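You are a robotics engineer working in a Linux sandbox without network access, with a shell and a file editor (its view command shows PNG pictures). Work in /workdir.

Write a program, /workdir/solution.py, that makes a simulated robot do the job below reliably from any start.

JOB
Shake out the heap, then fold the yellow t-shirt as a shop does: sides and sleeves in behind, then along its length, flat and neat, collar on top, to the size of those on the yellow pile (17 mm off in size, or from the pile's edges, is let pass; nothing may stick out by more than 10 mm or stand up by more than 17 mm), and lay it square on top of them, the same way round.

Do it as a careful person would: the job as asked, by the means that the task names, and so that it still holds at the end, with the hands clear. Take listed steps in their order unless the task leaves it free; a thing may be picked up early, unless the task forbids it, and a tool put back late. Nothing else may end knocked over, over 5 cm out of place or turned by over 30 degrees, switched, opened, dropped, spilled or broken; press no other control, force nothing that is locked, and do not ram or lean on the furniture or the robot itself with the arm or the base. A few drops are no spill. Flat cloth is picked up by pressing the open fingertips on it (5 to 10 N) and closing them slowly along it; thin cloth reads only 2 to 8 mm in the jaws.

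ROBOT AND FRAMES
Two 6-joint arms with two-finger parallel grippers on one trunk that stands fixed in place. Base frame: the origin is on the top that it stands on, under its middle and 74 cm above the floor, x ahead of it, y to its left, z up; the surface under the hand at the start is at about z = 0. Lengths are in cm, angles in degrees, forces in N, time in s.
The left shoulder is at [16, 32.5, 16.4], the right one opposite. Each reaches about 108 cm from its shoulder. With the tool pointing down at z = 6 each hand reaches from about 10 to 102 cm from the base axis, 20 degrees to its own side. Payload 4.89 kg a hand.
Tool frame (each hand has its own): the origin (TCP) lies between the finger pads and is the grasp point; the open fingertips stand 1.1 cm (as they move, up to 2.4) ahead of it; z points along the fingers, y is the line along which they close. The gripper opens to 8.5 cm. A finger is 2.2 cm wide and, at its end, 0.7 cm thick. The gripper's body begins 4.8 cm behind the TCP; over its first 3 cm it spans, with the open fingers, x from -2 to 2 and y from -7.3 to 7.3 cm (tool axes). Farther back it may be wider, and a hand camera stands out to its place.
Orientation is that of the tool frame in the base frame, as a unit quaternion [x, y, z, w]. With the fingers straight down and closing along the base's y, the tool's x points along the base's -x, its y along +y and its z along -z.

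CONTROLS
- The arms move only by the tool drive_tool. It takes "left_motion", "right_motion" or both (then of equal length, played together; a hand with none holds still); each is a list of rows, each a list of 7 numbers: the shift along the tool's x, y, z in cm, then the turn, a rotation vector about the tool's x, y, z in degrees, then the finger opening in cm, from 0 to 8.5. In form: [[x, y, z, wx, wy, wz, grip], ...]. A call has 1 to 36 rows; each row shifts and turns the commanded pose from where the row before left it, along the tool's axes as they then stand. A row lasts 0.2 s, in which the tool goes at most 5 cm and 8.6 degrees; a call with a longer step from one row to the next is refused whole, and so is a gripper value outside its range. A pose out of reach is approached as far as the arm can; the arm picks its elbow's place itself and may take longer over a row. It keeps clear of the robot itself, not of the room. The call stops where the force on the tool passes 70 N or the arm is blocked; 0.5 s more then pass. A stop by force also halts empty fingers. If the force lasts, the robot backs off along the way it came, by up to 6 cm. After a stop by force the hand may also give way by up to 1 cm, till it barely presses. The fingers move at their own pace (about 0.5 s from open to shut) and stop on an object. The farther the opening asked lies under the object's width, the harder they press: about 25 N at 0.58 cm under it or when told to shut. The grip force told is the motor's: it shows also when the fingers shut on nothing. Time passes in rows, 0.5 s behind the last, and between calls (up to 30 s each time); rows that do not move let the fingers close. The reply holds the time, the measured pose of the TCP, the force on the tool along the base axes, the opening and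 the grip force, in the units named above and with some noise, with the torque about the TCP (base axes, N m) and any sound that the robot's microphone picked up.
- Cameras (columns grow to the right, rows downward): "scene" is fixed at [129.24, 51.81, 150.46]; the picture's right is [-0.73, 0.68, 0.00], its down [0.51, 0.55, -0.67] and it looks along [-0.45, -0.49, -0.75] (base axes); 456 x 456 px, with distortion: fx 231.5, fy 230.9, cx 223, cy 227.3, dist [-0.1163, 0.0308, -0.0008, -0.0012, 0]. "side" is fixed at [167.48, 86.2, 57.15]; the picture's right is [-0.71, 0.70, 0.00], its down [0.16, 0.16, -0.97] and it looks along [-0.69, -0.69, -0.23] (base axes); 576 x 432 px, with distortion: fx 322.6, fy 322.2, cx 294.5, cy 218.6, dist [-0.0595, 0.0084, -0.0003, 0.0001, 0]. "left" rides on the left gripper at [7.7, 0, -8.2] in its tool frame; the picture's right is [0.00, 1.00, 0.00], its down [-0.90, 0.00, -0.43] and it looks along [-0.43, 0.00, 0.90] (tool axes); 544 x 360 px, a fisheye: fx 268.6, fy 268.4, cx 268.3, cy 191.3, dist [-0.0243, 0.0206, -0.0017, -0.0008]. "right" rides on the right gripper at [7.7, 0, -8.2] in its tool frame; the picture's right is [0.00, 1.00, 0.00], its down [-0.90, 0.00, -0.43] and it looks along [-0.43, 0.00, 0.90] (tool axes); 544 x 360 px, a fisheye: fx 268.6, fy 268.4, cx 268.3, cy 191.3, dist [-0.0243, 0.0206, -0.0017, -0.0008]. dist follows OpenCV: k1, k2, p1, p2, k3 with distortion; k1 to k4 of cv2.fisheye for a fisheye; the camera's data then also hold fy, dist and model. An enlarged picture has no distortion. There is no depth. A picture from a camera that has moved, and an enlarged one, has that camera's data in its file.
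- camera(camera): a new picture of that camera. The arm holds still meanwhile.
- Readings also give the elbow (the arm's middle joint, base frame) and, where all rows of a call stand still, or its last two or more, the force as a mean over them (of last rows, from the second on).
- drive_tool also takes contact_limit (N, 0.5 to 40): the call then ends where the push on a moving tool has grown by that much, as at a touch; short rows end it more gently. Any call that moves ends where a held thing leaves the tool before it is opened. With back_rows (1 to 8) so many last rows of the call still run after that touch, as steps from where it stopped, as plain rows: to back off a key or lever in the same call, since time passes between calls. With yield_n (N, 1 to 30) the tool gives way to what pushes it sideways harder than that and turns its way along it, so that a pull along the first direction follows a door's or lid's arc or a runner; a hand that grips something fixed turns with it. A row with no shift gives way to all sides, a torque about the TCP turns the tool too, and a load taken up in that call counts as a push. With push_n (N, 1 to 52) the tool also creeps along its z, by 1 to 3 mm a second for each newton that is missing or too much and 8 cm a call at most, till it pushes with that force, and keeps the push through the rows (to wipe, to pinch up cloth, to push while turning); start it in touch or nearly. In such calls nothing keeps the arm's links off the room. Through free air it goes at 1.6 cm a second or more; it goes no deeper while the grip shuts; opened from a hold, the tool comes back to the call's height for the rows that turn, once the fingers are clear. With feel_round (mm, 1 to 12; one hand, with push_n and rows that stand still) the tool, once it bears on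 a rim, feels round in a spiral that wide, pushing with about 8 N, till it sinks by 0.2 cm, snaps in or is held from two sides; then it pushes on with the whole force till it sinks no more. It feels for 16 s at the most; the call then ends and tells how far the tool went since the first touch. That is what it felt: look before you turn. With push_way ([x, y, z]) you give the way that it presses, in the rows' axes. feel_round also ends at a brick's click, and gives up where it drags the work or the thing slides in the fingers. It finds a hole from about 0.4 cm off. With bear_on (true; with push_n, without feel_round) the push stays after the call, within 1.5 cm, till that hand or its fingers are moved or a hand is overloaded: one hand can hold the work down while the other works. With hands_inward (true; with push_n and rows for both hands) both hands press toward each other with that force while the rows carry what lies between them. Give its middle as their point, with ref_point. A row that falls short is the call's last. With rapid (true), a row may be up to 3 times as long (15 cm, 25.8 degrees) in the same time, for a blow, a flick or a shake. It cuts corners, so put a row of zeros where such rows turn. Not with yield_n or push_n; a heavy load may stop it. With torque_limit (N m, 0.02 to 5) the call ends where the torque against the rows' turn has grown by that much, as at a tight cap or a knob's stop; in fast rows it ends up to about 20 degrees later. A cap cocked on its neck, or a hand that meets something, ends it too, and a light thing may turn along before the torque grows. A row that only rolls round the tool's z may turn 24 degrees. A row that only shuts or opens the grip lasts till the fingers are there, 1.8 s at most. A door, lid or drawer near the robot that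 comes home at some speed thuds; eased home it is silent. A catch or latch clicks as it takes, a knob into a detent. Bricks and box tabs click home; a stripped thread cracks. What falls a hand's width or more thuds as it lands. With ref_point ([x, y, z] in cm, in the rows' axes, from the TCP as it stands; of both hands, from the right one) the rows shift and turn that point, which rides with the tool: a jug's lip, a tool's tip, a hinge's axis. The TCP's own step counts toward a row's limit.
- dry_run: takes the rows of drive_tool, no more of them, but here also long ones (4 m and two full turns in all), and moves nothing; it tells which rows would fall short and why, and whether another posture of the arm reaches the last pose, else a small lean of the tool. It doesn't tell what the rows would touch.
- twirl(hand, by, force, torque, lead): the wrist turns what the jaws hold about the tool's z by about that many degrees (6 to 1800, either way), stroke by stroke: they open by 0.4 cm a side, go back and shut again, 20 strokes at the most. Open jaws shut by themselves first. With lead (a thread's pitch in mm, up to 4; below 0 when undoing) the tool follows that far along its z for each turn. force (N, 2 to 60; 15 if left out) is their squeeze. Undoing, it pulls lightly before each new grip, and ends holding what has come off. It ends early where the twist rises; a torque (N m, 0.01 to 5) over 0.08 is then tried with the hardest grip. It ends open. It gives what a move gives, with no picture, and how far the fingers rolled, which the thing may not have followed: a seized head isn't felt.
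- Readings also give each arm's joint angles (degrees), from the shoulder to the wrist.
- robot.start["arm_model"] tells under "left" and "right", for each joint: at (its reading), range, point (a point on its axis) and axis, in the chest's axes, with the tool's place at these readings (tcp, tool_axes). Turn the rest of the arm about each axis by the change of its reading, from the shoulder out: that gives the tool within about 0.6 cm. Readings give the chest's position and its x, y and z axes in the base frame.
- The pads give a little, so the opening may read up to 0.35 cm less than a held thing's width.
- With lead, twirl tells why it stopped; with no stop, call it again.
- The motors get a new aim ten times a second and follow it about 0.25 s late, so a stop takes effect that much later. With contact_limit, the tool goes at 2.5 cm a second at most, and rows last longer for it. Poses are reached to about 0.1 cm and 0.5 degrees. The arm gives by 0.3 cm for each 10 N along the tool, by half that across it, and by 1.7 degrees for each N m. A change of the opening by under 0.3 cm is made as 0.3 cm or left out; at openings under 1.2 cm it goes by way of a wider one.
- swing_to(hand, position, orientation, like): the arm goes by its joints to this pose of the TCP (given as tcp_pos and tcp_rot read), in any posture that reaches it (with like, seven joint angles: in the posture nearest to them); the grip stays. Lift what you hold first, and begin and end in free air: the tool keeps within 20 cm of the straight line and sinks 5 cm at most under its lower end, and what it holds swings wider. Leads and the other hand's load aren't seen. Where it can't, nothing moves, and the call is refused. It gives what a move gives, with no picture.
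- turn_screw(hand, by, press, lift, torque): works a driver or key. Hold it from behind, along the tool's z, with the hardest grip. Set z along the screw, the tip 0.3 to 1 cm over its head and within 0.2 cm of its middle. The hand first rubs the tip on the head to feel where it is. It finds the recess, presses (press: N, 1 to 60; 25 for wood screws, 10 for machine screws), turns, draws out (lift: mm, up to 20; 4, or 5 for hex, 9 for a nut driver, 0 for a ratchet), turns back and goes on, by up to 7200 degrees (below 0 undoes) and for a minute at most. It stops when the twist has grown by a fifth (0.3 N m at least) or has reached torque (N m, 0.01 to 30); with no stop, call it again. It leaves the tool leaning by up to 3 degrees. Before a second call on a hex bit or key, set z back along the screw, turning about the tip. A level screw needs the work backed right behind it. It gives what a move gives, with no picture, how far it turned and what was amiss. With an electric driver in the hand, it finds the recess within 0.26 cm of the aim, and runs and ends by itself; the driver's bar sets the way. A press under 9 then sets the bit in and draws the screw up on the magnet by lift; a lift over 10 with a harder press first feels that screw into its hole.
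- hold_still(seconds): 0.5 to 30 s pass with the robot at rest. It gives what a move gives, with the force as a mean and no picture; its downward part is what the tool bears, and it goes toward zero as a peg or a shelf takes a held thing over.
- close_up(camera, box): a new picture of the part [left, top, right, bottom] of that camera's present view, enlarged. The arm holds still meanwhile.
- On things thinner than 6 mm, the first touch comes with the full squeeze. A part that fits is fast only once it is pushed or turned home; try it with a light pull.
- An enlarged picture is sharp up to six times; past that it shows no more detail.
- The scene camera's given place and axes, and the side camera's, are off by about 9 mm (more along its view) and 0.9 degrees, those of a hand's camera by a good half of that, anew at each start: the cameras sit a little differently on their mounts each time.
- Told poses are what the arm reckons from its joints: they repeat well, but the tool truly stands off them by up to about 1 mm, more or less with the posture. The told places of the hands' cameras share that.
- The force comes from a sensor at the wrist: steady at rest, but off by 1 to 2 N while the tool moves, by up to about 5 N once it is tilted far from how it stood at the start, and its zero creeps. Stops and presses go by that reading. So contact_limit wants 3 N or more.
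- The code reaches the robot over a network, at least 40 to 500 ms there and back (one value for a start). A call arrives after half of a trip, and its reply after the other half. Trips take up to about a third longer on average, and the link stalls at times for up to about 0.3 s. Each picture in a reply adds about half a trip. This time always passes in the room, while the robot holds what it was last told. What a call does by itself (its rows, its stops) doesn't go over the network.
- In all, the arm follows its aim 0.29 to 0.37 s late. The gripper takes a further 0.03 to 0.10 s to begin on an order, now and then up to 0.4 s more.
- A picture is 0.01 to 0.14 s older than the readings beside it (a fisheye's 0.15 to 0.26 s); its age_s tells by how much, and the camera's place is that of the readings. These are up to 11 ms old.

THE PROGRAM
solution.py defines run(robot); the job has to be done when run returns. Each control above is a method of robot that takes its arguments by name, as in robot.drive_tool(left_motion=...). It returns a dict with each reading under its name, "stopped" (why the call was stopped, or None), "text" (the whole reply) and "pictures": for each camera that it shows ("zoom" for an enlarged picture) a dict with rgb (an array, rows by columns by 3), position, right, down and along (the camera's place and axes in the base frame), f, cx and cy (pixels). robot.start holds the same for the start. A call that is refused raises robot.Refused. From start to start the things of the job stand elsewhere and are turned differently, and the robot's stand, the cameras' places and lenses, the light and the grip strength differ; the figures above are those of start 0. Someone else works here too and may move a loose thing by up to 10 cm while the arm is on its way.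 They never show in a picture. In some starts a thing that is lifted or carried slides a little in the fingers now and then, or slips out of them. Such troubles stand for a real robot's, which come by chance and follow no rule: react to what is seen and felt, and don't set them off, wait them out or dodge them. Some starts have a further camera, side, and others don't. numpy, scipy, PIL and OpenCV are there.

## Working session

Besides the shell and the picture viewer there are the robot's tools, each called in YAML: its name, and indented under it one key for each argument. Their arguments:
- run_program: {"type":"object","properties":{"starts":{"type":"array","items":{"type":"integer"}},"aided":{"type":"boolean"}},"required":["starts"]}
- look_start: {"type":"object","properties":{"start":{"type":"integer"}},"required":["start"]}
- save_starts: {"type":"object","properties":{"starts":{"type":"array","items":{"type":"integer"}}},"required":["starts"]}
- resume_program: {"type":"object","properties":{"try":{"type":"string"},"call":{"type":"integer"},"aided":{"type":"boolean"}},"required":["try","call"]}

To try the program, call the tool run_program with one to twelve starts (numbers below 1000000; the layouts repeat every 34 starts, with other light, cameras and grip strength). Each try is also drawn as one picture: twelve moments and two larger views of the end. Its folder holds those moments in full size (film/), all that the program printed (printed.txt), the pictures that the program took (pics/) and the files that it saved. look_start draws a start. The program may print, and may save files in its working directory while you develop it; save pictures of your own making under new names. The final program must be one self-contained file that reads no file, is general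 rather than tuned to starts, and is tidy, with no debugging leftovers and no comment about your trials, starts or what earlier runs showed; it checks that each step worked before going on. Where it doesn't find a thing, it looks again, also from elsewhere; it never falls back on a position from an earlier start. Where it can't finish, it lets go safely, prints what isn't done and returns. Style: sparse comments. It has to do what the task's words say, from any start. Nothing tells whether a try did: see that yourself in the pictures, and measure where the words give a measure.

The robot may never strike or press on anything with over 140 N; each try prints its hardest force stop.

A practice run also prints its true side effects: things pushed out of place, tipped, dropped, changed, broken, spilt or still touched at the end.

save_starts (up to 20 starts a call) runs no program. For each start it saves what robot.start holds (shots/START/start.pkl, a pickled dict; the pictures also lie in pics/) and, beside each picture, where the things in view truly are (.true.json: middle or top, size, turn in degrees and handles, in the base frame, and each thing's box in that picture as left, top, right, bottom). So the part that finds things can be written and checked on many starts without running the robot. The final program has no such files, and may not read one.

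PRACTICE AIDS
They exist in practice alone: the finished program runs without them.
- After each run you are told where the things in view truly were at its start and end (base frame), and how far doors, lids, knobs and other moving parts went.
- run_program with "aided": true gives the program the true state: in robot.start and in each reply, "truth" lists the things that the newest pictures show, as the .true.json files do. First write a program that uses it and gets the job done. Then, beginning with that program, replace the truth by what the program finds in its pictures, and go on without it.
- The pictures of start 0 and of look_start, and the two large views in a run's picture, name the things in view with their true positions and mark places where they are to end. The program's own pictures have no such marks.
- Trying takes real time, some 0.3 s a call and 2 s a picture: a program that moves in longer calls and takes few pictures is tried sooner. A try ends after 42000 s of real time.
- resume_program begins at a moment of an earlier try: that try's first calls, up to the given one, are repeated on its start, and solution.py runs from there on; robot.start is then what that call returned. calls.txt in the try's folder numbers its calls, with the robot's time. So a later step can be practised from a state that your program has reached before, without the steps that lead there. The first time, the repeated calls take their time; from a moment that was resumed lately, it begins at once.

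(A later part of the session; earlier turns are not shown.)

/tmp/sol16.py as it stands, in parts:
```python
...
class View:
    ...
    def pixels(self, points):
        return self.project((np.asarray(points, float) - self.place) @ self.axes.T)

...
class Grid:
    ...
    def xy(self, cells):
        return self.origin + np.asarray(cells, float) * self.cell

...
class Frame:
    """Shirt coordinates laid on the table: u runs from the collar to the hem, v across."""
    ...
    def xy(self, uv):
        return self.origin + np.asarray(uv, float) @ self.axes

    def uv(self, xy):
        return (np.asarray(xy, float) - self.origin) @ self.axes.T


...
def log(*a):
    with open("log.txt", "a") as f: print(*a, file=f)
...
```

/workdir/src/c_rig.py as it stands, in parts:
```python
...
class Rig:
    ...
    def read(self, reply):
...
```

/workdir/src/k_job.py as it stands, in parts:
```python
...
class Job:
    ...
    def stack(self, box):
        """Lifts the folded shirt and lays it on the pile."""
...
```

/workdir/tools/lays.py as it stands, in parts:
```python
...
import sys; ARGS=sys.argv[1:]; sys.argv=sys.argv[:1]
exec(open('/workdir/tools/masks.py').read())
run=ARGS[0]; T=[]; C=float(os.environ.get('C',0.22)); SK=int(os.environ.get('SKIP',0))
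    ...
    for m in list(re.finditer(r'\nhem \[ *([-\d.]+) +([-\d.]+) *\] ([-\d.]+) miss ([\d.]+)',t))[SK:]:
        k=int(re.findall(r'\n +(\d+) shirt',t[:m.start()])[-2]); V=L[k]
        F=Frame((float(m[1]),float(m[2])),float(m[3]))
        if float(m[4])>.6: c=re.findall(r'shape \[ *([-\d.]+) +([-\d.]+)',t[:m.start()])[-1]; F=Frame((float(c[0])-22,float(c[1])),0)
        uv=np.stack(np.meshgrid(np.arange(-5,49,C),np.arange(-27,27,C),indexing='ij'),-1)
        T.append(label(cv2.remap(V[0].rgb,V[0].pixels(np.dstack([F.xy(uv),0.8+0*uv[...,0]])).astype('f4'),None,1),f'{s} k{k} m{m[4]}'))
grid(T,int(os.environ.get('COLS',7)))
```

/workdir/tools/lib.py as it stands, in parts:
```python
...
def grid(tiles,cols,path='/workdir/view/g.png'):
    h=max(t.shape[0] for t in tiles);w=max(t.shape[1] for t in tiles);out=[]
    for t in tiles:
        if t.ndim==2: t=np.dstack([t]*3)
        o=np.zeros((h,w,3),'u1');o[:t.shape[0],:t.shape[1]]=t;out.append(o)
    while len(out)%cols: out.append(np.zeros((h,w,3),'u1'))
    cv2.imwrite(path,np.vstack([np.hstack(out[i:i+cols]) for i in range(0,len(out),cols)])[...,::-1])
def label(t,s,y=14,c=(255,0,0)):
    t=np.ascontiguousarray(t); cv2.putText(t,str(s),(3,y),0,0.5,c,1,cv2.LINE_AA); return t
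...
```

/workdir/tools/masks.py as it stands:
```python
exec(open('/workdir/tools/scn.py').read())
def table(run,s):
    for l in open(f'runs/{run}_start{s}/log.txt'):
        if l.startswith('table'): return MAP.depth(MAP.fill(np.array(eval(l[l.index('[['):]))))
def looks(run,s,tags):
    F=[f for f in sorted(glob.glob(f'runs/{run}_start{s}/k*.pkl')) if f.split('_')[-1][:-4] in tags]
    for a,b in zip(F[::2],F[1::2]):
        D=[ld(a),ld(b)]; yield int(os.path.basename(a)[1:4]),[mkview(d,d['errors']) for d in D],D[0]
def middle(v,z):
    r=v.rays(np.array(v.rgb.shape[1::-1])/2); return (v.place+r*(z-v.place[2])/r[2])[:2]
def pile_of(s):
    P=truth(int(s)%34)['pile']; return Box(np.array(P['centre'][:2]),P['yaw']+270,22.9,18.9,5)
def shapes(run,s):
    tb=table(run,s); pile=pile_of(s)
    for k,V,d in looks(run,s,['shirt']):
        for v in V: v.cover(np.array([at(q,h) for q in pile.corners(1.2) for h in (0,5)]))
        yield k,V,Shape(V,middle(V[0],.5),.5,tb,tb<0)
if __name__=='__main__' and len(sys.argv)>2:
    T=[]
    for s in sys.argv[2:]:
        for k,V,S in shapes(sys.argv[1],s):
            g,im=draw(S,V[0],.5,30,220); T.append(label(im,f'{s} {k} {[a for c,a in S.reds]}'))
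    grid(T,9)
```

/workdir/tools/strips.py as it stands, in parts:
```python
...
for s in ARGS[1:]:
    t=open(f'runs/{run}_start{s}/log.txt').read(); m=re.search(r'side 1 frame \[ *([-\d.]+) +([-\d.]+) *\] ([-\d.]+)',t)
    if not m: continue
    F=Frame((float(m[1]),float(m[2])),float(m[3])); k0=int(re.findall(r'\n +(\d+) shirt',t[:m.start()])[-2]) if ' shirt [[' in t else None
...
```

```bash
cd /workdir; export OMP_NUM_THREADS=1; cat > /tmp/tugs.py <<'E'
import sys; ARGS=sys.argv[1:]; sys.argv=sys.argv[:1]
exec(open('/workdir/tools/masks.py').read())
run=ARGS[0]; T=[]; C=0.2
for s in ARGS[1:]:
    t=open(f'runs/{run}_start{s}/log.txt').read(); L={k:V for k,V,d in looks(run,s,['shirt'])}
    m=re.search(r'\nside 1 frame \[ *([-\d.]+) +([-\d.]+) *\] ([-\d.]+)',t); F=Frame((float(m[1]),float(m[2])),float(m[3]))
    k0=int(re.findall(r'\n +(\d+) shirt',t[:m.start()])[-2]); ks=sorted(L); i=ks.index(k0)
    for k in ks[i-2:i+4]:
        V=L[k]; uv=np.stack(np.meshgrid(np.arange(-5,49,C),np.arange(-31,31,C),indexing='ij'),-1)
        T.append(label(cv2.remap(V[0].rgb,V[0].pixels(np.dstack([F.xy(uv),0.8+0*uv[...,0]])).astype('f4'),None,1),f'{s} k{k}'))
grid(T,6)
E
python3 /tmp/tugs.py 016 19 5 25 9; grep -E "^(side|fold|   \[)" runs/016_start19/log.txt | cut -c1-200
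```

```text
side 1 frame [20.9 15.1] 325.7 edge [ 7.3 12.5 16.9 18.8 19.1 19.8 21.1 20.9 19.5 16.  16.  16.  16.  16.
fold [[9.7, 17.8], [42.4, 14.6]] 0.4 [[[38.9, 24.4, 2.4, -34.3, -8.3, 5.6, 0.0], [64.2, 3.3, 2.4, 145.7, 8.3, -5.6, 0.0]]] [[28.8, 9.6, 3.6, -34.3, -25.2, -19.2, 0.0], [57.6, -6.2, 3.6, 145.7, -8.6, -
side 1 frame [21.5 15.5] 325.7 edge [7.4 7.5 7.6 7.6 7.7 7.6 7.7 7.6 7.6 7.8 7.7 7.8 7.7 7.8 7.9 8.  8.1 8.2
side -1 frame [20.5 14.1] 326.7 edge [ 7.  11.6 16.  18.8 21.8 22.7 22.4 21.1 19.2 14.6 14.4 14.4 14.4 14.3
fold [[11.8, -20.9], [42.4, -13.1]] 0.7 [[[18.8, -9.9, 2.4, -33.3, 0.0, 0.0, 0.0], [48.7, -20.1, 2.4, 146.7, 8.4, -5.5, 0.0]]] [[31.8, 10.6, 4.0, -33.3, 10.9, 34.7, 0.0], [53.3, -13.1, 3.6, 146.7, 24.
side -1 frame [22.2 15.9] 321.9 edge [ 9.2 10.   9.9 10.  10.  10.   9.8  9.6  9.5  9.3  9.2  9.1  9.   9.
```

View /workdir/view/g.png

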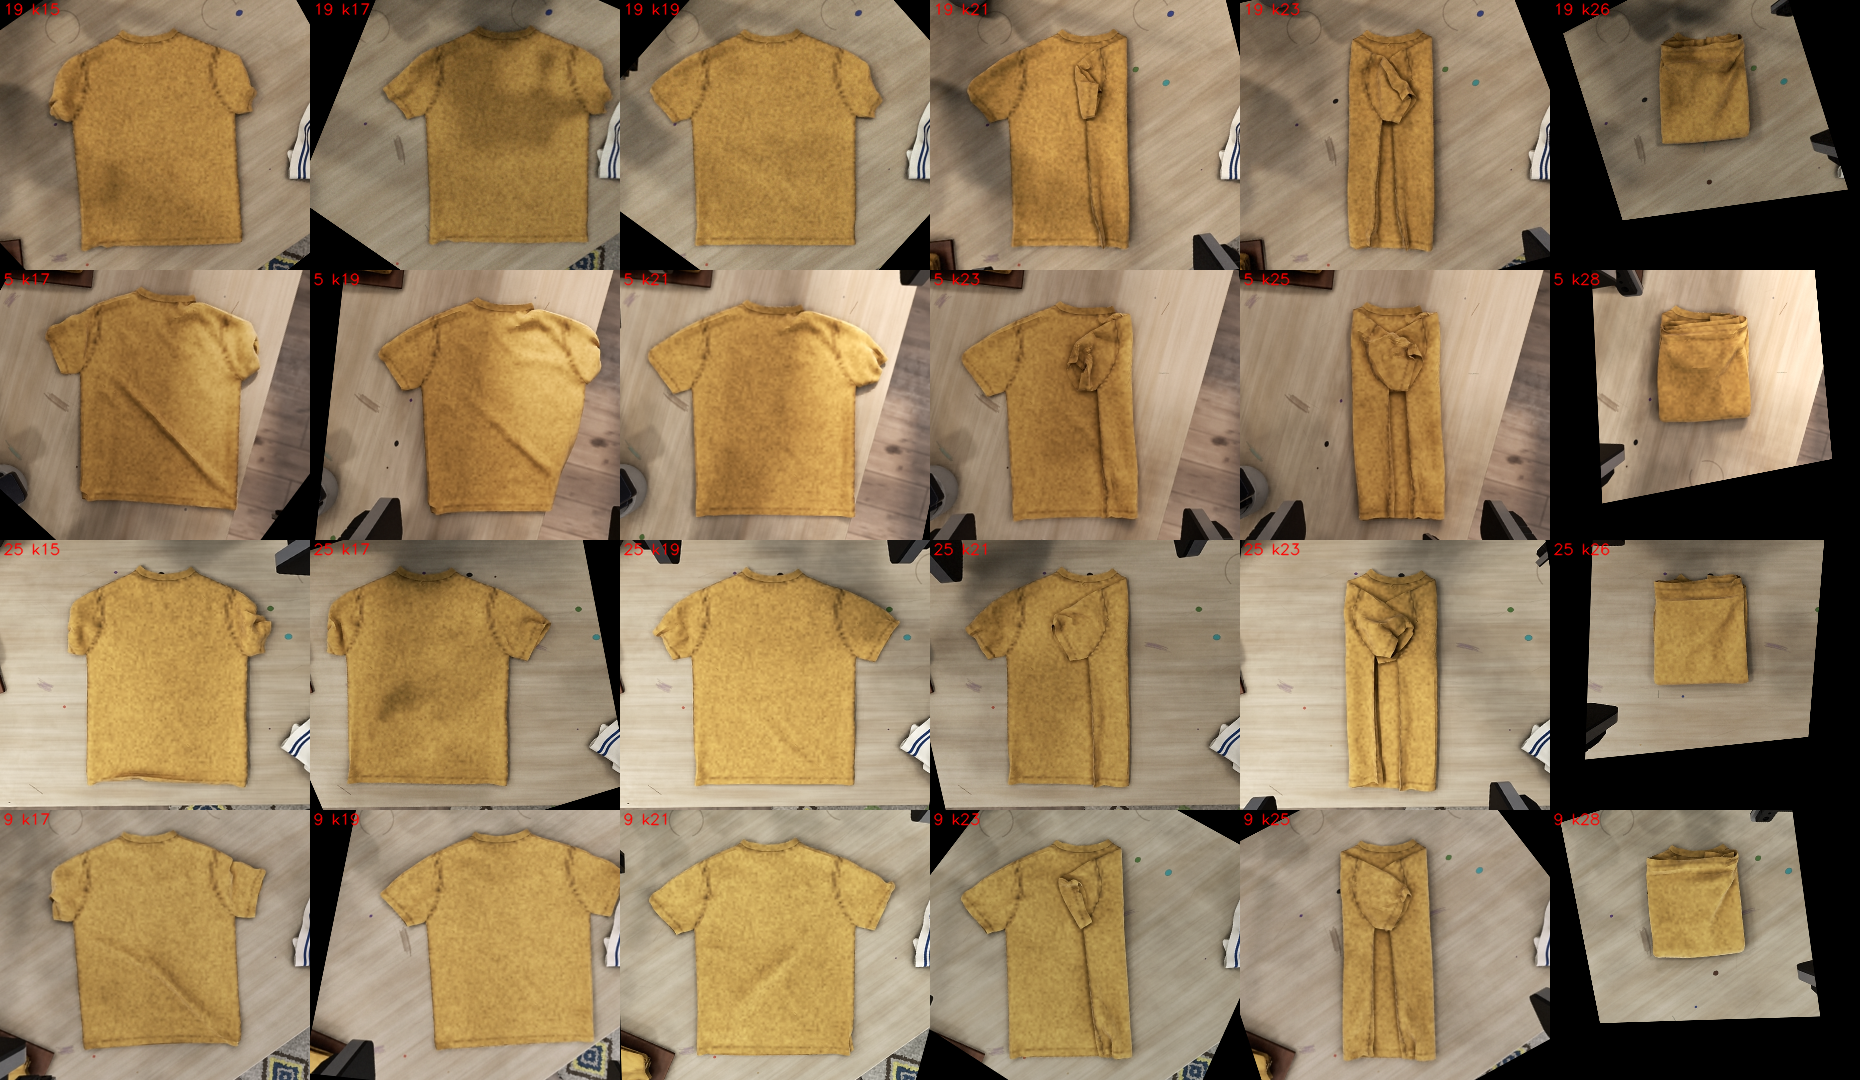

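```bash
cd /workdir; wc -l src/*; cat src/k_job.py
```

```text
   48 src/a_head.py
   82 src/b_kin.py
  180 src/c_rig.py
  179 src/d_view.py
   40 src/dev.py
  189 src/e_hands.py
  141 src/f_scene.py
  121 src/g_paths.py
  172 src/h_places.py
  289 src/i_eyes.py
  155 src/j_hands.py
  295 src/k_job.py
 1891 total


# ---------------------------------------------------------------- the job

STEPS = ["finding the shirt and the pile", "shaking the shirt out", "folding it", "laying it neatly on the pile"]


class Job:
    def __init__(self, robot):
        self.rig = Rig(robot)
        self.eyes, self.hands = Eyes(self.rig), Hands(self.rig)
        self.done = 0

    def find(self):
        """Surveys the table, and tells the pile from the heap."""
        for rise in (0, 5, -4):
            TAG[0] = "survey"  # dev
            try:
                views = self.eyes.survey(rise)
                table = MAP.fill(find_table(views))
                self.eyes.table = MAP.depth(table)
                yellow, others = find_things(views, table)
                yellow.sort(key=lambda mask: -mask.sum())
                centres = [MAP.points()[mask][:, :2].mean(0) for mask in yellow]
                log("yellow", [(c.round(1).tolist(), m.sum() / 4) for c, m in zip(centres, yellow)], "others", [(MAP.points()[m][:, :2].mean(0).round().tolist(), m.sum() / 4) for m in others])  # dev
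                for k, centre in enumerate(centres if len(centres) > 1 else []):
                    pile = as_pile(self.look_at_pile(centre, 5.0), centre, self.eyes.table)
                    if pile:
                        self.scene = Scene(self.rig, table, others, pile)
                        self.layout = Layout(Planner(self.rig, self.scene))
                        self.place, self.radius = centres[k == 0], 22.0
                        return
            except Trouble as trouble:
                print("Looking again:", trouble)
        raise Trouble("the heap and the yellow pile were not both found")

    def look_at_pile(self, centre, z):
        TAG[0] = "pile" if z == 5 else "final"  # dev
        return self.eyes.look(centre, z, 19.0, 38.0, 28.0)

    def follow_pile(self, shunned):
        """Measures the pile anew, which may have been moved."""
        old = self.scene.pile
        centre = old.centre
        for _ in range(3):
            views = self.look_at_pile(centre, 5.0)
            pile = as_pile(views, centre, self.eyes.table, shunned)
            if pile and abs(wrap(pile.angle - old.angle)) < 60 and max(abs(pile.length - old.length), abs(pile.width - old.width)) < 1.2:
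                self.scene.set_pile(pile)
                if dist(pile.centre, old.centre) > 2:
                    self.layout = Layout(self.layout.planner)
                return
            centre = pile_shape(views, centre, old.top - 1.4, self.eyes.table, shunned).centre
        if dist(centre, old.centre) > 1.5:
            raise Trouble("the pile is no longer as it was")

    def see_shirt(self):
        """The shirt's outline, looked for farther around where it isn't wholly in view."""
        TAG[0] = "shirt"  # dev
        pile, shape = self.scene.pile, None
        for wider in (0, 8, 20):
            radius = self.radius + wider
            views = self.eyes.look(self.place, 0.5, radius, min(60.0, 15 + 1.25 * radius), enlarged=wider < 20)
            for view in views:
                view.cover(np.array([at(corner, z) for corner in pile.corners(1.2) for z in (0.0, pile.top)]))
            try:
                shape = Shape(views, self.place, 0.5, self.eyes.table, np.any([~self.scene.table, *self.scene.others], axis=0))
            except Trouble:
                continue
            self.place = shape.centre
            log("shape", shape.centre.round(1), "area", round(shape.area), "cut", round(shape.cut, 3), "red", shape.reds)  # dev
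            if shape.cut < 0.02 or wider:
                return shape
        if shape is None:
            raise Trouble("the shirt is not to be seen")
        return shape

    def spread(self):
        """Hangs the shirt by its tips, then by its hem, till it lies flat and face down; gives its outline and frame."""
        shunned, hem_lays, smooth = [], 0, False
        for _ in range(12):
            budget()  # dev
            shape, plan, ready = self.see_shirt(), NO_PLAN, False
            frame, miss = shape.hem(reach=10)
            log("hem", frame.origin.round(1), round(frame.angle, 1), "miss", round(miss, 2), "red side", shape.red_side(frame))  # dev
            if miss < 0.85:
                frame = shape.hem(reach=20, angles=[frame.angle])[0] if miss < 0.6 else frame
                face = -1 if shape.red_side(frame) * self.scene.pile.red_side > 0 else 1
                ready = miss < 0.6 and shape.lies_flat(frame) and self.layout.folding_cost(frame, 300) < 300
                if not (ready and smooth) and hem_lays < shape.hem_lays_worth(frame):
                    plan, lay = self.by_the_hem(shape, frame, face)
            by_hem = plan is not NO_PLAN
            if ready and not by_hem:
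                return shape, frame
            if not by_hem:
                plan, lay = self.by_the_tips(shape, shunned)
            hem_lays, smooth = hem_lays + 1 if by_hem else 0, False
            log("plan", "hem" if by_hem else "tips", round(plan.cost, 1), plan.twists, "lay", lay.end.round(), round(bearing(lay.way)), lay.side, "pinch", plan["pinch"].round(1).tolist())  # dev
            if self.hands.pinch(plan):
                self.place, self.radius = lay.end - (20 if by_hem else 13) * lay.way, 31.0
                held = self.hands.lay_out(plan, 3.8 if by_hem else 9.0, hem_lays == 0 or hem_lays > 1 and VARIANTS.get("shake"))
                smooth = held and by_hem and face > 0
                shunned = fingertips(plan["lay"][-1])[:, :2] if held and not by_hem else []
            else:
                shunned = [] if by_hem or len(shunned) else fingertips(plan["pinch"][0])[:, :2]
        raise Trouble("the shirt does not come to lie flat")

    def by_the_hem(self, shape, frame, face):
        corners = [shape.hem_corner(frame, side, HALF_WIDTH - 1.5, 1.1) for side in (1, -1)]
        options = [(corners[::side], self.layout.folding[side * face]) for side in (1, -1)]
        return self.layout.spreading(options, 2.7, HEM_SPAN, FLIPS)

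    def by_the_tips(self, shape, shunned):
        """Plans to hang the shirt by the two tips of its outline that lie farthest apart, but for the shunned pair."""
        pairs = sorted(itertools.combinations(shape.corners(), 2), key=lambda pair: -dist(pair[0][0], pair[1][0]) - 4 * (pair[0][1] + pair[1][1]))
        lays = self.layout.opening_places(SLEEVE_SPAN, 32)
        for (a, _), (b, _) in pairs[:15]:
            if not all(any(dist(tip, spot) < 6 for spot in shunned) for tip in (a, b)):
                tips = [shape.inside(tip, 1.3) for tip in (a, b)]
                plan, lay = self.layout.spreading([(tips[::order], lays) for order in (1, -1)], 3.0, SLEEVE_SPAN, TWISTS)
                if lay:
                    return plan, lay
        raise Trouble("no two tips of the shirt are within reach")

    def draw_sleeves_out(self, shape, frame):
        """Draws the shirt to one side and back: the sleeve that trails unrolls its cuff."""
        def cost(across):
            aside, grips = Frame(frame.xy((0, across)), frame.angle), SIDE_GRIPS * [1, np.sign(across)]
            return self.layout.tug(frame, grips, across).cost + self.layout.tug(aside, grips * [1, -1], -across).cost

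        log("sleeves", [round(shape.sleeve_area(frame, side)) for side in (1, -1)])  # dev
        least, across = min((cost(across) - 10 * abs(across), across) for across in (7, -7, 4.5, -4.5))
        log("tug", least, across)  # dev
        for across in (across, -across) if least < np.inf else ():
            plan = self.layout.tug(frame, shape.side_grips(frame, np.sign(across)), across, 200)
            if plan is NO_PLAN or not self.hands.pinch(plan):
                break
            self.hands.move(plan["drag"], step=2.5)
            self.hands.release(plan)
            self.place, self.radius = frame.xy((LENGTH / 2, across)), 29.0
            shape = self.see_shirt()
            frame, miss = shape.hem(reach=20, angles=[frame.angle])
            log("sleeves", [round(shape.sleeve_area(frame, side)) for side in (1, -1)], frame.origin.round(1), round(frame.angle, 1), round(miss, 2))  # dev
        return shape, frame

    def fold_sides(self, shape, frame):
        """Folds one side in, then the other; gives the strip's rectangle."""
        half, halves = self.scene.pile.width / 2, [HALF_WIDTH, HALF_WIDTH]
        for k, side in enumerate((1, -1)):
            for attempt in range(4):
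                u, v = frame.uv(shape.rim).T
                out = side * v - half
                needed = [out[u < 22].max(initial=0) > 2.2, out[u > 30].max(initial=0) > 2.2]
                log("side", side, "frame", frame.origin.round(1), round(frame.angle, 1), "edge", shape.edge(frame, side, 2, 40)[::2].round(1), needed)  # dev
                if not any(needed):
                    break
                if attempt == 3:
                    raise Trouble("a side of the shirt stays out")
                self.place, self.radius = frame.xy((LENGTH / 2, 0)), 28.0
                self.fold_side(shape, frame, side, half - 0.35, 1.5 + 0.6 * k, needed)
                shape = self.see_shirt()
                fits = [shape.hem([*halves[:k], reach, *halves[k + 1:]], angles=[frame.angle]) for reach in (half, HALF_WIDTH)]
                frame, miss = min(fits, key=lambda fit: fit[1])
                log("refit", [round(fit[1], 2) for fit in fits])  # dev
                if miss > 1.0:
                    raise Trouble("the shirt has lost its shape")
            halves[k] = half
            frame = shape.squared(frame, [1, -1][:k + 1], half)
        strip = shape.box(frame.angle)
        log("strip", strip.origin.round(1), np.round([strip.angle, strip.length, strip.width, shape.jut(strip)], 1), (shape.edge(frame, 1, 4, 42) + shape.edge(frame, -1, 4, 42))[::2].round(1))  # dev
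        if abs(strip.width - 2 * half) > 1.9 or abs(strip.length - LENGTH) > 3:
            raise Trouble("the sides are not folded to size")
        return strip

    def fold_side(self, shape, frame, side, crease, level, needed):
        grips = np.where(np.array(needed)[:, None], shape.side_grips(frame, side), SIDE_GRIPS * [1, side])
        plan = self.layout.side_fold(frame, grips, side * crease, level)
        if plan is NO_PLAN:
            raise Trouble("a side of the shirt is out of reach")
        has_hem = frame.uv(plan["pinch"][0, :, :2])[:, 0] > 25
        log("fold", grips.round(1).tolist(), round(plan.cost, 1), plan["pinch"].round(1).tolist(), plan["fold"][-1].round(1).tolist())  # dev
        if self.hands.pinch(plan, np.where(has_hem, needed[1], needed[0])):
            self.hands.move(plan["fold"], step=3.5)
            self.hands.release(plan)

    def see_folded(self, box):
        """The folded shirt's rectangle, which keeps its direction unless the shirt has been turned."""
        self.place, self.radius = box.centre, box.length / 2 + 7
        shape = self.see_shirt()
        turned = shape.box(box.angle)
        box = turned if turned.length > 27 or abs(turned.angle - box.angle) > 7 else shape.box(box.angle, exact=True)
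        log("box", box.origin.round(1), np.round([box.angle, box.length, box.width, shape.jut(box), turned.angle], 1))  # dev
        return box

    @staticmethod
    def within_reach(plan_for, box):
        """A plan for the folded shirt, with the hands farther in from its sides if need be."""
        for narrower in (0.0, 1.0, -0.8, 2.5, 4.0):
            plan = plan_for(box.narrowed(narrower))
            if plan is not NO_PLAN:
                return plan
        raise Trouble("the folded shirt is out of reach")

    def fold_hem(self, box):
        """Folds the strip's hem up to its collar; gives the folded shirt's rectangle."""
        pile = self.scene.pile
        for _ in range(3):
            plan = self.within_reach(lambda strip: self.layout.hem_fold(strip, max(pile.length, strip.length / 2)), box)
            log("hem fold", round(plan.cost, 1), plan["pinch"].round(1).tolist(), plan["fold"][-1].round(1).tolist())  # dev
            if self.hands.pinch(plan):
                self.hands.move(plan["fold"], step=4)
                self.hands.release(plan)
                snap(self.rig, at(box.xy((11, 0)), 2), 17, "hemfold")  # dev
                box = Box(box.xy((11.5, 0)), box.angle, 26, box.width)
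            box = self.see_folded(box)
            if box.length < LENGTH - 3:
                break
        if max(abs(box.length - pile.length), abs(box.width - pile.width)) > 1.9:
            raise Trouble("the shirt is not folded to size")
        return box

    def stack(self, box):
        """Lifts the folded shirt and lays it on the pile."""
        self.follow_pile(MAP.fill(box.corners(1.5)))
        for least in (0.55, 0.45, 0.15):
            plan = self.within_reach(self.layout.placing, box)
            log("stack", box.origin.round(1), np.round([box.angle, box.length, box.width], 1), round(plan.cost, 1), plan["pinch"].round(1).tolist(), plan["lay"][-1].round(1).tolist())  # dev
            if self.hands.pinch(plan, inward=-box.axes[0], least=least):
                self.hands.move(np.concatenate([plan["lift"], plan["lay"]]), step=3.2, firm=True)
                snap(self.rig, at(self.scene.pile.centre, 7), 17, "laid")  # dev
                self.hands.withdraw(plan)
                return
            box = self.see_folded(box)
        raise Trouble("the folded shirt cannot be picked up")

    def see_top(self):
        pile = self.scene.pile
        return Top(self.look_at_pile(pile.centre, pile.top + 2), pile, self.eyes.table)

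    def clear_pile(self):
        """Takes the shirt off the pile if it lies there."""
        for _ in range(3):
            budget()  # dev
            top, lay = self.see_top(), None
            if top.covered < 0.3:
                return
            for tips in top.grips():
                lays = self.layout.opening_places(dist(*tips), 38)
                plan, lay = self.layout.spreading([(tips[::order], lays) for order in (1, -1)], 3.0, dist(*tips), TWISTS, top.pile.top + 0.5)
                if lay:
                    break
            if lay and self.hands.pinch(plan):
                self.place = lay.end - 15 * lay.way
                self.hands.lay_out(plan, 0.0, True)
        raise Trouble("the shirt cannot be taken off the pile")

    def attempt(self):
        self.done = 1
        shape, frame = self.draw_sleeves_out(*self.spread())
        self.done = 2
        box = self.fold_hem(self.fold_sides(shape, frame))
        self.done = 3
        self.stack(box)
        top = self.see_top()
        snap(self.rig, at(self.scene.pile.centre, 7), 17, "end")  # dev
        keep("pilebox", vars(self.scene.pile))  # dev
        if not top.neat():
            raise Trouble("the shirt does not lie neatly on the pile")

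    def do(self):
        self.find()
        for left in (3, 2, 1, 0):
            try:
                return self.attempt()
            except Trouble as trouble:
                log("AGAIN", trouble)  # dev
                if not left:
                    raise
                print("Beginning again:", trouble)
                self.hands.let_go()
                self.radius = 31.0
                self.clear_pile()


def run(robot):
    setup(robot)  # dev
    job = Job(robot)
    try:
        job.do()
    except Budget:  # dev
        log("BUDGET")  # dev
    except (Trouble, robot.Refused) as trouble:
        log("TROUBLE", trouble)  # dev
        print(f"Stopped: {trouble}. Not done: {', '.join(STEPS[job.done:])}.")
        job.hands.let_go()
```

```bash
cd /workdir; cat src/j_hands.py src/e_hands.py
```

```text
# ---------------------------------------------------------------- carrying out plans

PRESS, STIFFNESS = 7.3, 33.0


class Hands:
    """Pinches cloth and takes it through a plan's stages."""

    def __init__(self, rig):
        self.rig = rig

    def holding(self, least=0.1):
        return np.array([least < self.rig.width(i) < 2.2 and self.rig.state[i, 6] == 0 for i in (0, 1)])

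    def press(self, goal, used):
        """Presses the fingertips down; tells whether they met nothing well above the goal."""
        rig, level = self.rig, goal[:, 2].copy()
        zero = np.array([rig.force(i)[2] for i in (0, 1)])
        for _ in range(8):
            rig.follow([goal], contact_limit=12)
            push = np.array([rig.force(i)[2] for i in (0, 1)]) - zero
            say(rig, "press %s" % push.round(1))  # dev
            if ((push > 4) & (rig.state[:, 2] > level + 3)).any():
                return False
            off = used & (np.abs(push - PRESS) > 3.3)
            if not off.any():
                break
            heights = np.where(push < 1.5, np.minimum(goal[:, 2], rig.state[:, 2] - 0.3), rig.state[:, 2] + (push - PRESS) / STIFFNESS)
            goal = rig.state.copy()
            goal[off, 2] = np.maximum(heights, level - 0.8)[off]
        return True

    def approach(self, plan):
        self.rig.travel(*plan.states[0])
        plan.states[..., 3] += 360 * np.round((self.rig.state[:, 3] - plan.states[0, :, 3]) / 360)

    def pinch(self, plan, used=(True, True), inward=None, least=0.14):
        """Presses the open fingertips on the cloth and closes them along it; tells whether the hands hold it."""
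        rig, used = self.rig, np.array(used)
        plan.states[:, ~used, 2] += 6
        self.approach(plan)
        opening, goal = plan["above"][0, 0, 6], plan["pinch"][0]
        goal[:, 6] = opening
        goal[:, 2] += 0.4 * np.sin(np.radians(np.hypot(goal[:, 4], goal[:, 5]))) - 0.08
        if self.press(goal, used):
            rows = self.closing(opening) if inward is None else self.gathering(opening, inward)
            rows[-2::-2, :, :4] += [(*0.11 * heading(yaw), 0, 1.0) for yaw in rig.state[:, 3]]
            rig.play(rows)
            say(rig, "pinched")  # dev
            if self.holding(least)[used].all():
                return True
        self.let_go()
        return False

    def closing(self, opening):
        rows = np.repeat(self.rig.state[None], 4, axis=0)
        rows[..., 6] = opening * np.array([0.72, 0.45, 0.2, 0])[:, None]
        return rows

    def gathering(self, opening, inward):
        """Rows in which the inner finger stays put on the cloth while the outer one pushes its edge up."""
        gaps, across = np.linspace(opening, 0.8, 7), rotations(self.rig.state)[..., 1]
        rows = np.repeat(self.rig.state[None], len(gaps), axis=0)
        rows[..., :3] += (opening - np.r_[gaps[1:], 0.8])[:, None, None] / 2 * across * np.sign(across[:, :2] @ inward)[:, None]
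        rows[..., 6] = np.r_[gaps[:-1], 0][:, None]
        return rows

    def check_hold(self):
        if not self.holding().all():
            raise Trouble("the shirt slipped out of a hand")

    def move(self, keys, step=4.6, firm=False):
        """Follows the keys; where the cloth slips out of a hand, it goes on unless the hold has to be firm."""
        rig = self.rig
        way = rows = densify(np.concatenate([rig.state[None], keys]), step)
        for _ in range(4):
            stopped = rig.play(rows)
            say(rig, "moved")  # dev
            if firm:
                self.check_hold()
            if stopped and "left the tool" not in stopped:
                break
            if np.abs(way[-1] - rig.state)[:, :3].max() < 1.5:
                return
            reached = np.abs(way - rig.state)[..., :3].sum((1, 2)).argmin()
            rows = densify(np.concatenate([rig.state[None], way[min(reached + 1, len(way) - 1):]]))
        raise Trouble("the arms were stopped on their way")

    def amend(self, plan, stage, change):
        """Changes the plan from that stage on by as much of the change as the arms have room for."""
        later = plan.states[np.flatnonzero(plan.stages == stage)[0]:]
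        later += max([share for share in (0.25, 0.5, 0.75, 1) if self.rig.room(later + share * change).min() > 2.5], default=0) * change

    def stretch(self, plan, most):
        """Moves the hands apart till the cloth is taut, and fits the rest of the plan to that."""
        rig, planned = self.rig, plan["stretch"][-1]
        left, right = fingertips(planned)
        apart = np.array([[1], [-1]]) * np.r_[unit(left - right), 0, 0, 0, 0] / 2
        widest = max([extra for extra in np.linspace(0, most, 7) if rig.room(planned + extra * apart) > 2.8], default=0)
        rig.follow([planned + widest * apart], contact_limit=4)
        say(rig, "stretched")  # dev
        self.check_hold()
        log("gap", round(dist(*fingertips(rig.state)) - 0.9, 1))  # dev
        self.amend(plan, "shake", (dist(*fingertips(rig.state)) - 0.9 - dist(left, right)) * apart)

    def shake(self, plan):
        down, up = plan["shake"]
        self.move([up], firm=True)
        self.rig.follow([down, down, up, up, down, down, up], step=14, turn=24, rapid=True)
        say(self.rig, "shaken")  # dev
        self.check_hold()

    def lay_out(self, plan, stretch, shake):
        """Lifts the pinched cloth, draws it taut and lays it out."""
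        self.move(plan["lift"], firm=True)
        self.stretch(plan, stretch)
        if shake:
            self.shake(plan)
        self.move(np.concatenate([plan["shake"][-1:], plan["lay"]]), step=3, firm=True)
        self.release(plan)

    def lay_on_pile(self, plan, way):
        """Lays the folded shirt down once it hangs still; a thicker bite has taken up more of its length."""
        bite = np.clip((self.rig.width(0) + self.rig.width(1)) / 2 - 0.78, -0.1, 0.25)
        self.amend(plan, "lay", np.r_[-5 * bite * way, np.zeros(5)])
        self.move(plan["lift"], step=3.2, firm=True)
        self.rig.settle(1.5)
        self.check_hold()
        self.move(plan["lay"], step=3.2)
        self.withdraw(plan)

    def release(self, plan):
        """Parts the fingers a little and wipes them off the cloth."""
        opened = plan["open"][-1]
        self.rig.follow([opened, opened, plan["wipe"][-1], plan["rise"][-1]], step=1.2 * np.array([1, 1, 1, 3.8]))
        say(self.rig, "released")  # dev

    def withdraw(self, plan):
        """Draws the lower finger out from under the fold while the upper one lifts off it."""
        rig, opened = self.rig, plan["open"][-1]
        opened[:, 2] = rig.state[:, 2] + 2.8 * np.abs(rotations(opened)[:, 2, 1])
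        rows = np.linspace(rig.state, opened, 9)[1:]
        rows[..., 6] = np.linspace(0.8, opened[:, 6], 8)
        rig.play(np.concatenate([rows, densify(np.array([opened, opened, plan["rise"][-1]]), 2.0)]))
        say(rig, "released")  # dev

    def let_go(self):
        """Opens the fingers, low down if they hold cloth, and lifts them clear."""
        rig = self.rig
        if self.holding().any():
            rig.follow([[changed(state, z=min(state[2], 10)) for state in rig.state]], contact_limit=8)
        opened = np.array([changed(state, (0, 0, 0.3), grip=max(state[6], 4.0)) for state in rig.state])
        rig.follow([opened, [changed(state, z=max(state[2], 14)) for state in opened]], step=[0.11, 4.6])


# ---------------------------------------------------------------- planning for two hands that hold cloth

REACH = 2.4
LEANS = np.array([(a, b) for a in range(-75, 76, 15) for b in range(-75, 76, 15) if math.hypot(a, b) < 80], float)
NUDGES = np.array(list(itertools.product((-10, -5, 0, 5, 10), repeat=2)), float)
FLIPS = list(itertools.product((0, 180), repeat=2))
TWISTS = list(itertools.product(range(0, 360, 30), repeat=2))


def finger_reach(opening):
    return math.sqrt(32.66 - (opening / 2 - 0.6) ** 2) - 3.3


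def fingertips(states):
    return states[..., :3] + REACH * rotations(states)[..., 2]


def touching_corner(states):
    """Where a leaning fingertip meets the table, from its middle, in the tool's axes."""
    return -0.7 * np.tanh(4 * rotations(states)[..., 2, :1]) * [1, 0, 0]


def strain(room):
    return 0.15 * np.maximum(0, 6.5 - room) ** 2 + 40 * np.maximum(0, 3.3 - room)


class Path:
    """Marks for both hands: states whose places are the fingertips' and whose leans are only wished for."""

    def __init__(self, tilt=(0.0, 0.0)):
        self.marks, self.stages, self.weights, self.tilt, self.parked = [], [], [], tilt, {}

    def add(self, stage, tips, angle, grip=0.0, roll=(0.0, 0.0), weight=0.25):
        """The hands face each other along the angle, which points from the right one to the left."""
        splay = 12 * heading(angle)
        mark = np.array([[*tips[0], angle - 180, *(roll + splay), grip], [*tips[1], angle, *(roll - splay), grip]])
        last = self.marks[-1] if self.marks else mark
        count = math.ceil(max(np.linalg.norm(mark[:, :3] - last[:, :3], axis=1).max() / 11, 1))
        self.marks += [last + (mark - last) * (k + 1) / count for k in range(count)]
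        self.stages += [stage] * count
        self.weights += [0.25] * (count - 1) + [weight]

    def hold(self, stage, centre, z, angle, gap, **options):
        reach = gap / 2 * heading(angle)
        self.add(stage, [at(centre + reach, z), at(centre - reach, z)], angle, **options)

    def carry(self, stage, centre, z, angle, gap):
        """Goes to that hold, turning the line between the hands on the way."""
        left, right = self.marks[-1][:, :3]
        begin = np.array([*(left + right) / 2, self.marks[-1][1, 3], dist(left, right)])
        change = np.array([*centre, z, angle, gap]) - begin
        count = math.ceil(max(np.linalg.norm(change[:3]) + abs(change[3]) * gap / 115, abs(change[3]) / 2, 1) / 11)
        for share in np.arange(1, count + 1) / count:
            x, y, height, turn, apart = begin + change * [share, share, math.sqrt(share), share, share]
            self.hold(stage, np.array([x, y]), height, turn, apart)


class Plan:
    def __init__(self, cost, states=None, stages=(), twists=None):
        self.cost, self.states, self.stages, self.twists = cost, states, np.array(stages), twists
        self.used = np.array([True, True])

    def __getitem__(self, stage):
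        return self.states[self.stages == stage].copy()


NO_PLAN = Plan(np.inf)


def cheapest_way(own, moves, pairs):
    """One choice a mark for each hand, at the least sum of their own, moving and shared costs."""
    if not pairs:
        return [np.array(x) for x in zip(*(cheapest_chain(own[i], moves[i]) for i in (0, 1)))]
    total, steps = own[0][0][:, None] + own[1][0] + pairs.get(0, 0), []
    for k in range(1, len(own[0])):
        first = total[:, None, :] + moves[0][k - 1][:, :, None]
        second = first.min(0)[:, :, None] + moves[1][k - 1][None]
        steps.append((first.argmin(0), second.argmin(1)))
        total = second.min(1) + own[0][k][:, None] + own[1][k] + pairs.get(k, 0)
    chain = [np.unravel_index(total.argmin(), total.shape)]
    for first, second in steps[::-1]:
        right = second[chain[-1]]
        chain.append((first[chain[-1][0], right], right))
    return np.array([total.min()]), np.array(chain[::-1]).T


def cheapest_chain(own, moves):
    total, steps = own[0], []
    for cost, move in zip(own[1:], moves):
        steps.append((total[:, None] + move).argmin(0))
        total = (total[:, None] + move).min(0) + cost
    chain = [total.argmin()]
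    for step in steps[::-1]:
        chain.append(step[chain[-1]])
    return total.min(), chain[::-1]


class Planner:
    """Leans and turns the hands along a path so that the arms keep clear of the robot and of the scene."""

    def __init__(self, rig, scene):
        self.rig, self.scene = rig, scene

    def options(self, i, path, twist, leans, caution=0.0, corner=0.0):
        """States, links, costs and costs of moving on, for leans (marks, n, 2) along and across the hand's yaw."""
        marks = np.array(path.marks)
        own = np.broadcast_to(path.parked.get(i, marks[:, i]), (len(marks), 7))
        states = np.repeat(own[:, None], leans.shape[1], axis=1)
        odd = wrap(2 * twist) / 2
        pinching = np.isin(path.stages, ("above", "pinch"))
        lifted = np.cumsum(~pinching) / (path.stages.count("lift") + 1e-9)
        states[..., 3] += (twist - odd * np.minimum(lifted, 1))[:, None]
        yaw = np.radians(states[..., 3:4])
        states[..., 4:6] = leans * np.cos(yaw) + leans[..., ::-1] * [-1, 1] * np.sin(yaw)
        states[pinching, :, 4:6] += path.tilt
        rots = rotations(states)
        states[..., :3] -= rots @ (REACH * UP + corner)
        _, links, room = self.rig.arms[i].solve(states[..., :3], rots)
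        cost = strain(np.minimum(room - caution, self.scene.headroom(links) + 2.5))
        cost += np.array(path.weights)[:, None] * ((states[..., 4:6] - own[:, None, 4:6]) ** 2).sum(-1) / 900
        cost += 1e3 * (pinching[:, None] & (leans[..., 1] != 0))
        cost += (15 * (own[:, 2] < 3) * np.maximum(0, 2.5 - MAP.sample(self.scene.apart, own[:, :2])))[:, None]
        tops = np.stack([marks[:, 0, :3], marks[:, :, :3].mean(1), marks[:, 1, :3]], 1)
        curtain = segment_gaps(links[:, :, :4], np.stack([tops, tops * [1, 1, 0]], 2)[:, None]) - LINK_RADII[:4, None]
        cost += 0.1 * np.maximum(0, 3 - curtain.min((-1, -2))) ** 2
        carried = np.isin(path.stages, ("lift", "stretch", "shake", "lay"))
        mast = (segment_gaps(marks[:, None, :, :2], MAST[:3, :, :2]) - MAST_RADII[:3]).min((-1, -2))
        cost += (carried * 3 * np.minimum(0, mast) ** 2)[:, None]
        jumps = np.linalg.norm(leans[:-1, :, None] - leans[1:, None], axis=-1)
        moves = (jumps / 40) ** 2 + 1e3 * (jumps > 22)
        return states, links, cost, moves

    def together(self, sides, bound, caution=0.0):
        pairs = {}
        while True:
            costs, chain = cheapest_way([side[2] for side in sides], [side[3] for side in sides], pairs)
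            if costs.sum() >= bound:
                return np.inf, chain
            links = [side[1][np.arange(len(picks)), picks] for side, picks in zip(sides, chain)]
            tight = [k for k in np.flatnonzero(arms_gap(*links) < 6) if k not in pairs]
            if not tight:
                return costs.sum(), chain
            pairs.update({k: strain(arms_gaps(sides[0][1][k], sides[1][1][k]) - caution) for k in tight})

    def refined(self, path, twists, leans, bound):
        """The cost and the states for the best leans near these that are clear between the marks too."""
        corners = np.zeros((2, 3))
        for caution in (0.0, 0.2, 0.9):
            fine = [self.options(i, path, twists[i], leans[i][:, None] + NUDGES, caution, corners[i]) for i in (0, 1)]
            cost, chain = self.together(fine, bound, caution)
            if cost >= bound:
                break
            states = np.stack([side[0][np.arange(len(picks)), picks] for side, picks in zip(fine, chain)], 1)
            if "pinch" in path.stages:
                states[..., :3] -= np.einsum("khij,hj->khi", rotations(states), touching_corner(states[1]) - corners)
                corners = touching_corner(states[1])
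            if self.rig.room(densify(states)).min() > 2.8:
                return cost, states
            leans = [leans[i] + NUDGES[chain[i]] for i in (0, 1)]
        return np.inf, None

    def plans(self, path, twists, bound):
        """Plans for these turns of the two hands about their own axes, the cheapest first."""
        coarse = np.broadcast_to(LEANS, (len(path.marks), *LEANS.shape))
        sides = [{twist: self.options(i, path, twist, coarse) for twist in {pair[i] for pair in twists}} for i in (0, 1)]
        alone = [{twist: cheapest_chain(*side[2:])[0] for twist, side in choices.items()} for choices in sides]
        extra = {pair: sum(0.5 * abs(heading(t)[1]) + 0.3 * (abs(wrap(t)) > 90) for t in pair) for pair in twists}
        found = []
        for least, pair in sorted((alone[0][pair[0]] + alone[1][pair[1]] + extra[pair], pair) for pair in twists):
            cost, chain = self.together([sides[i][pair[i]] for i in (0, 1)], 2 * bound + 5) if least < 2 * bound else (np.inf, None)
            if cost < np.inf:
                cost, states = self.refined(path, pair, LEANS[chain], bound)
                if cost < bound:
                    found.append(Plan(cost + extra[pair], states, path.stages, pair))
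                    bound = min(bound, cost + 2.0 * (len(twists) > 4))
        return sorted(found, key=lambda plan: plan.cost)

    def fit(self, path, twists=FLIPS, bound=150.0):
        return (self.plans(path, twists, bound) + [NO_PLAN])[0]

    def alone(self, path, i, step=180, bound=150.0):
        """A plan in which that hand follows the path, in any of its turns by that step, while the other one is parked."""
        path.parked = {1 - i: pose(self.rig.arms[1 - i].base[:2] + [36, 0], 28, 0, 8.5)}
        plan = self.fit(path, [(twist, 0)[::1 - 2 * i] for twist in range(0, 360, step)], bound)
        if plan is not NO_PLAN:
            plan.used[1 - i] = False
        return plan
```

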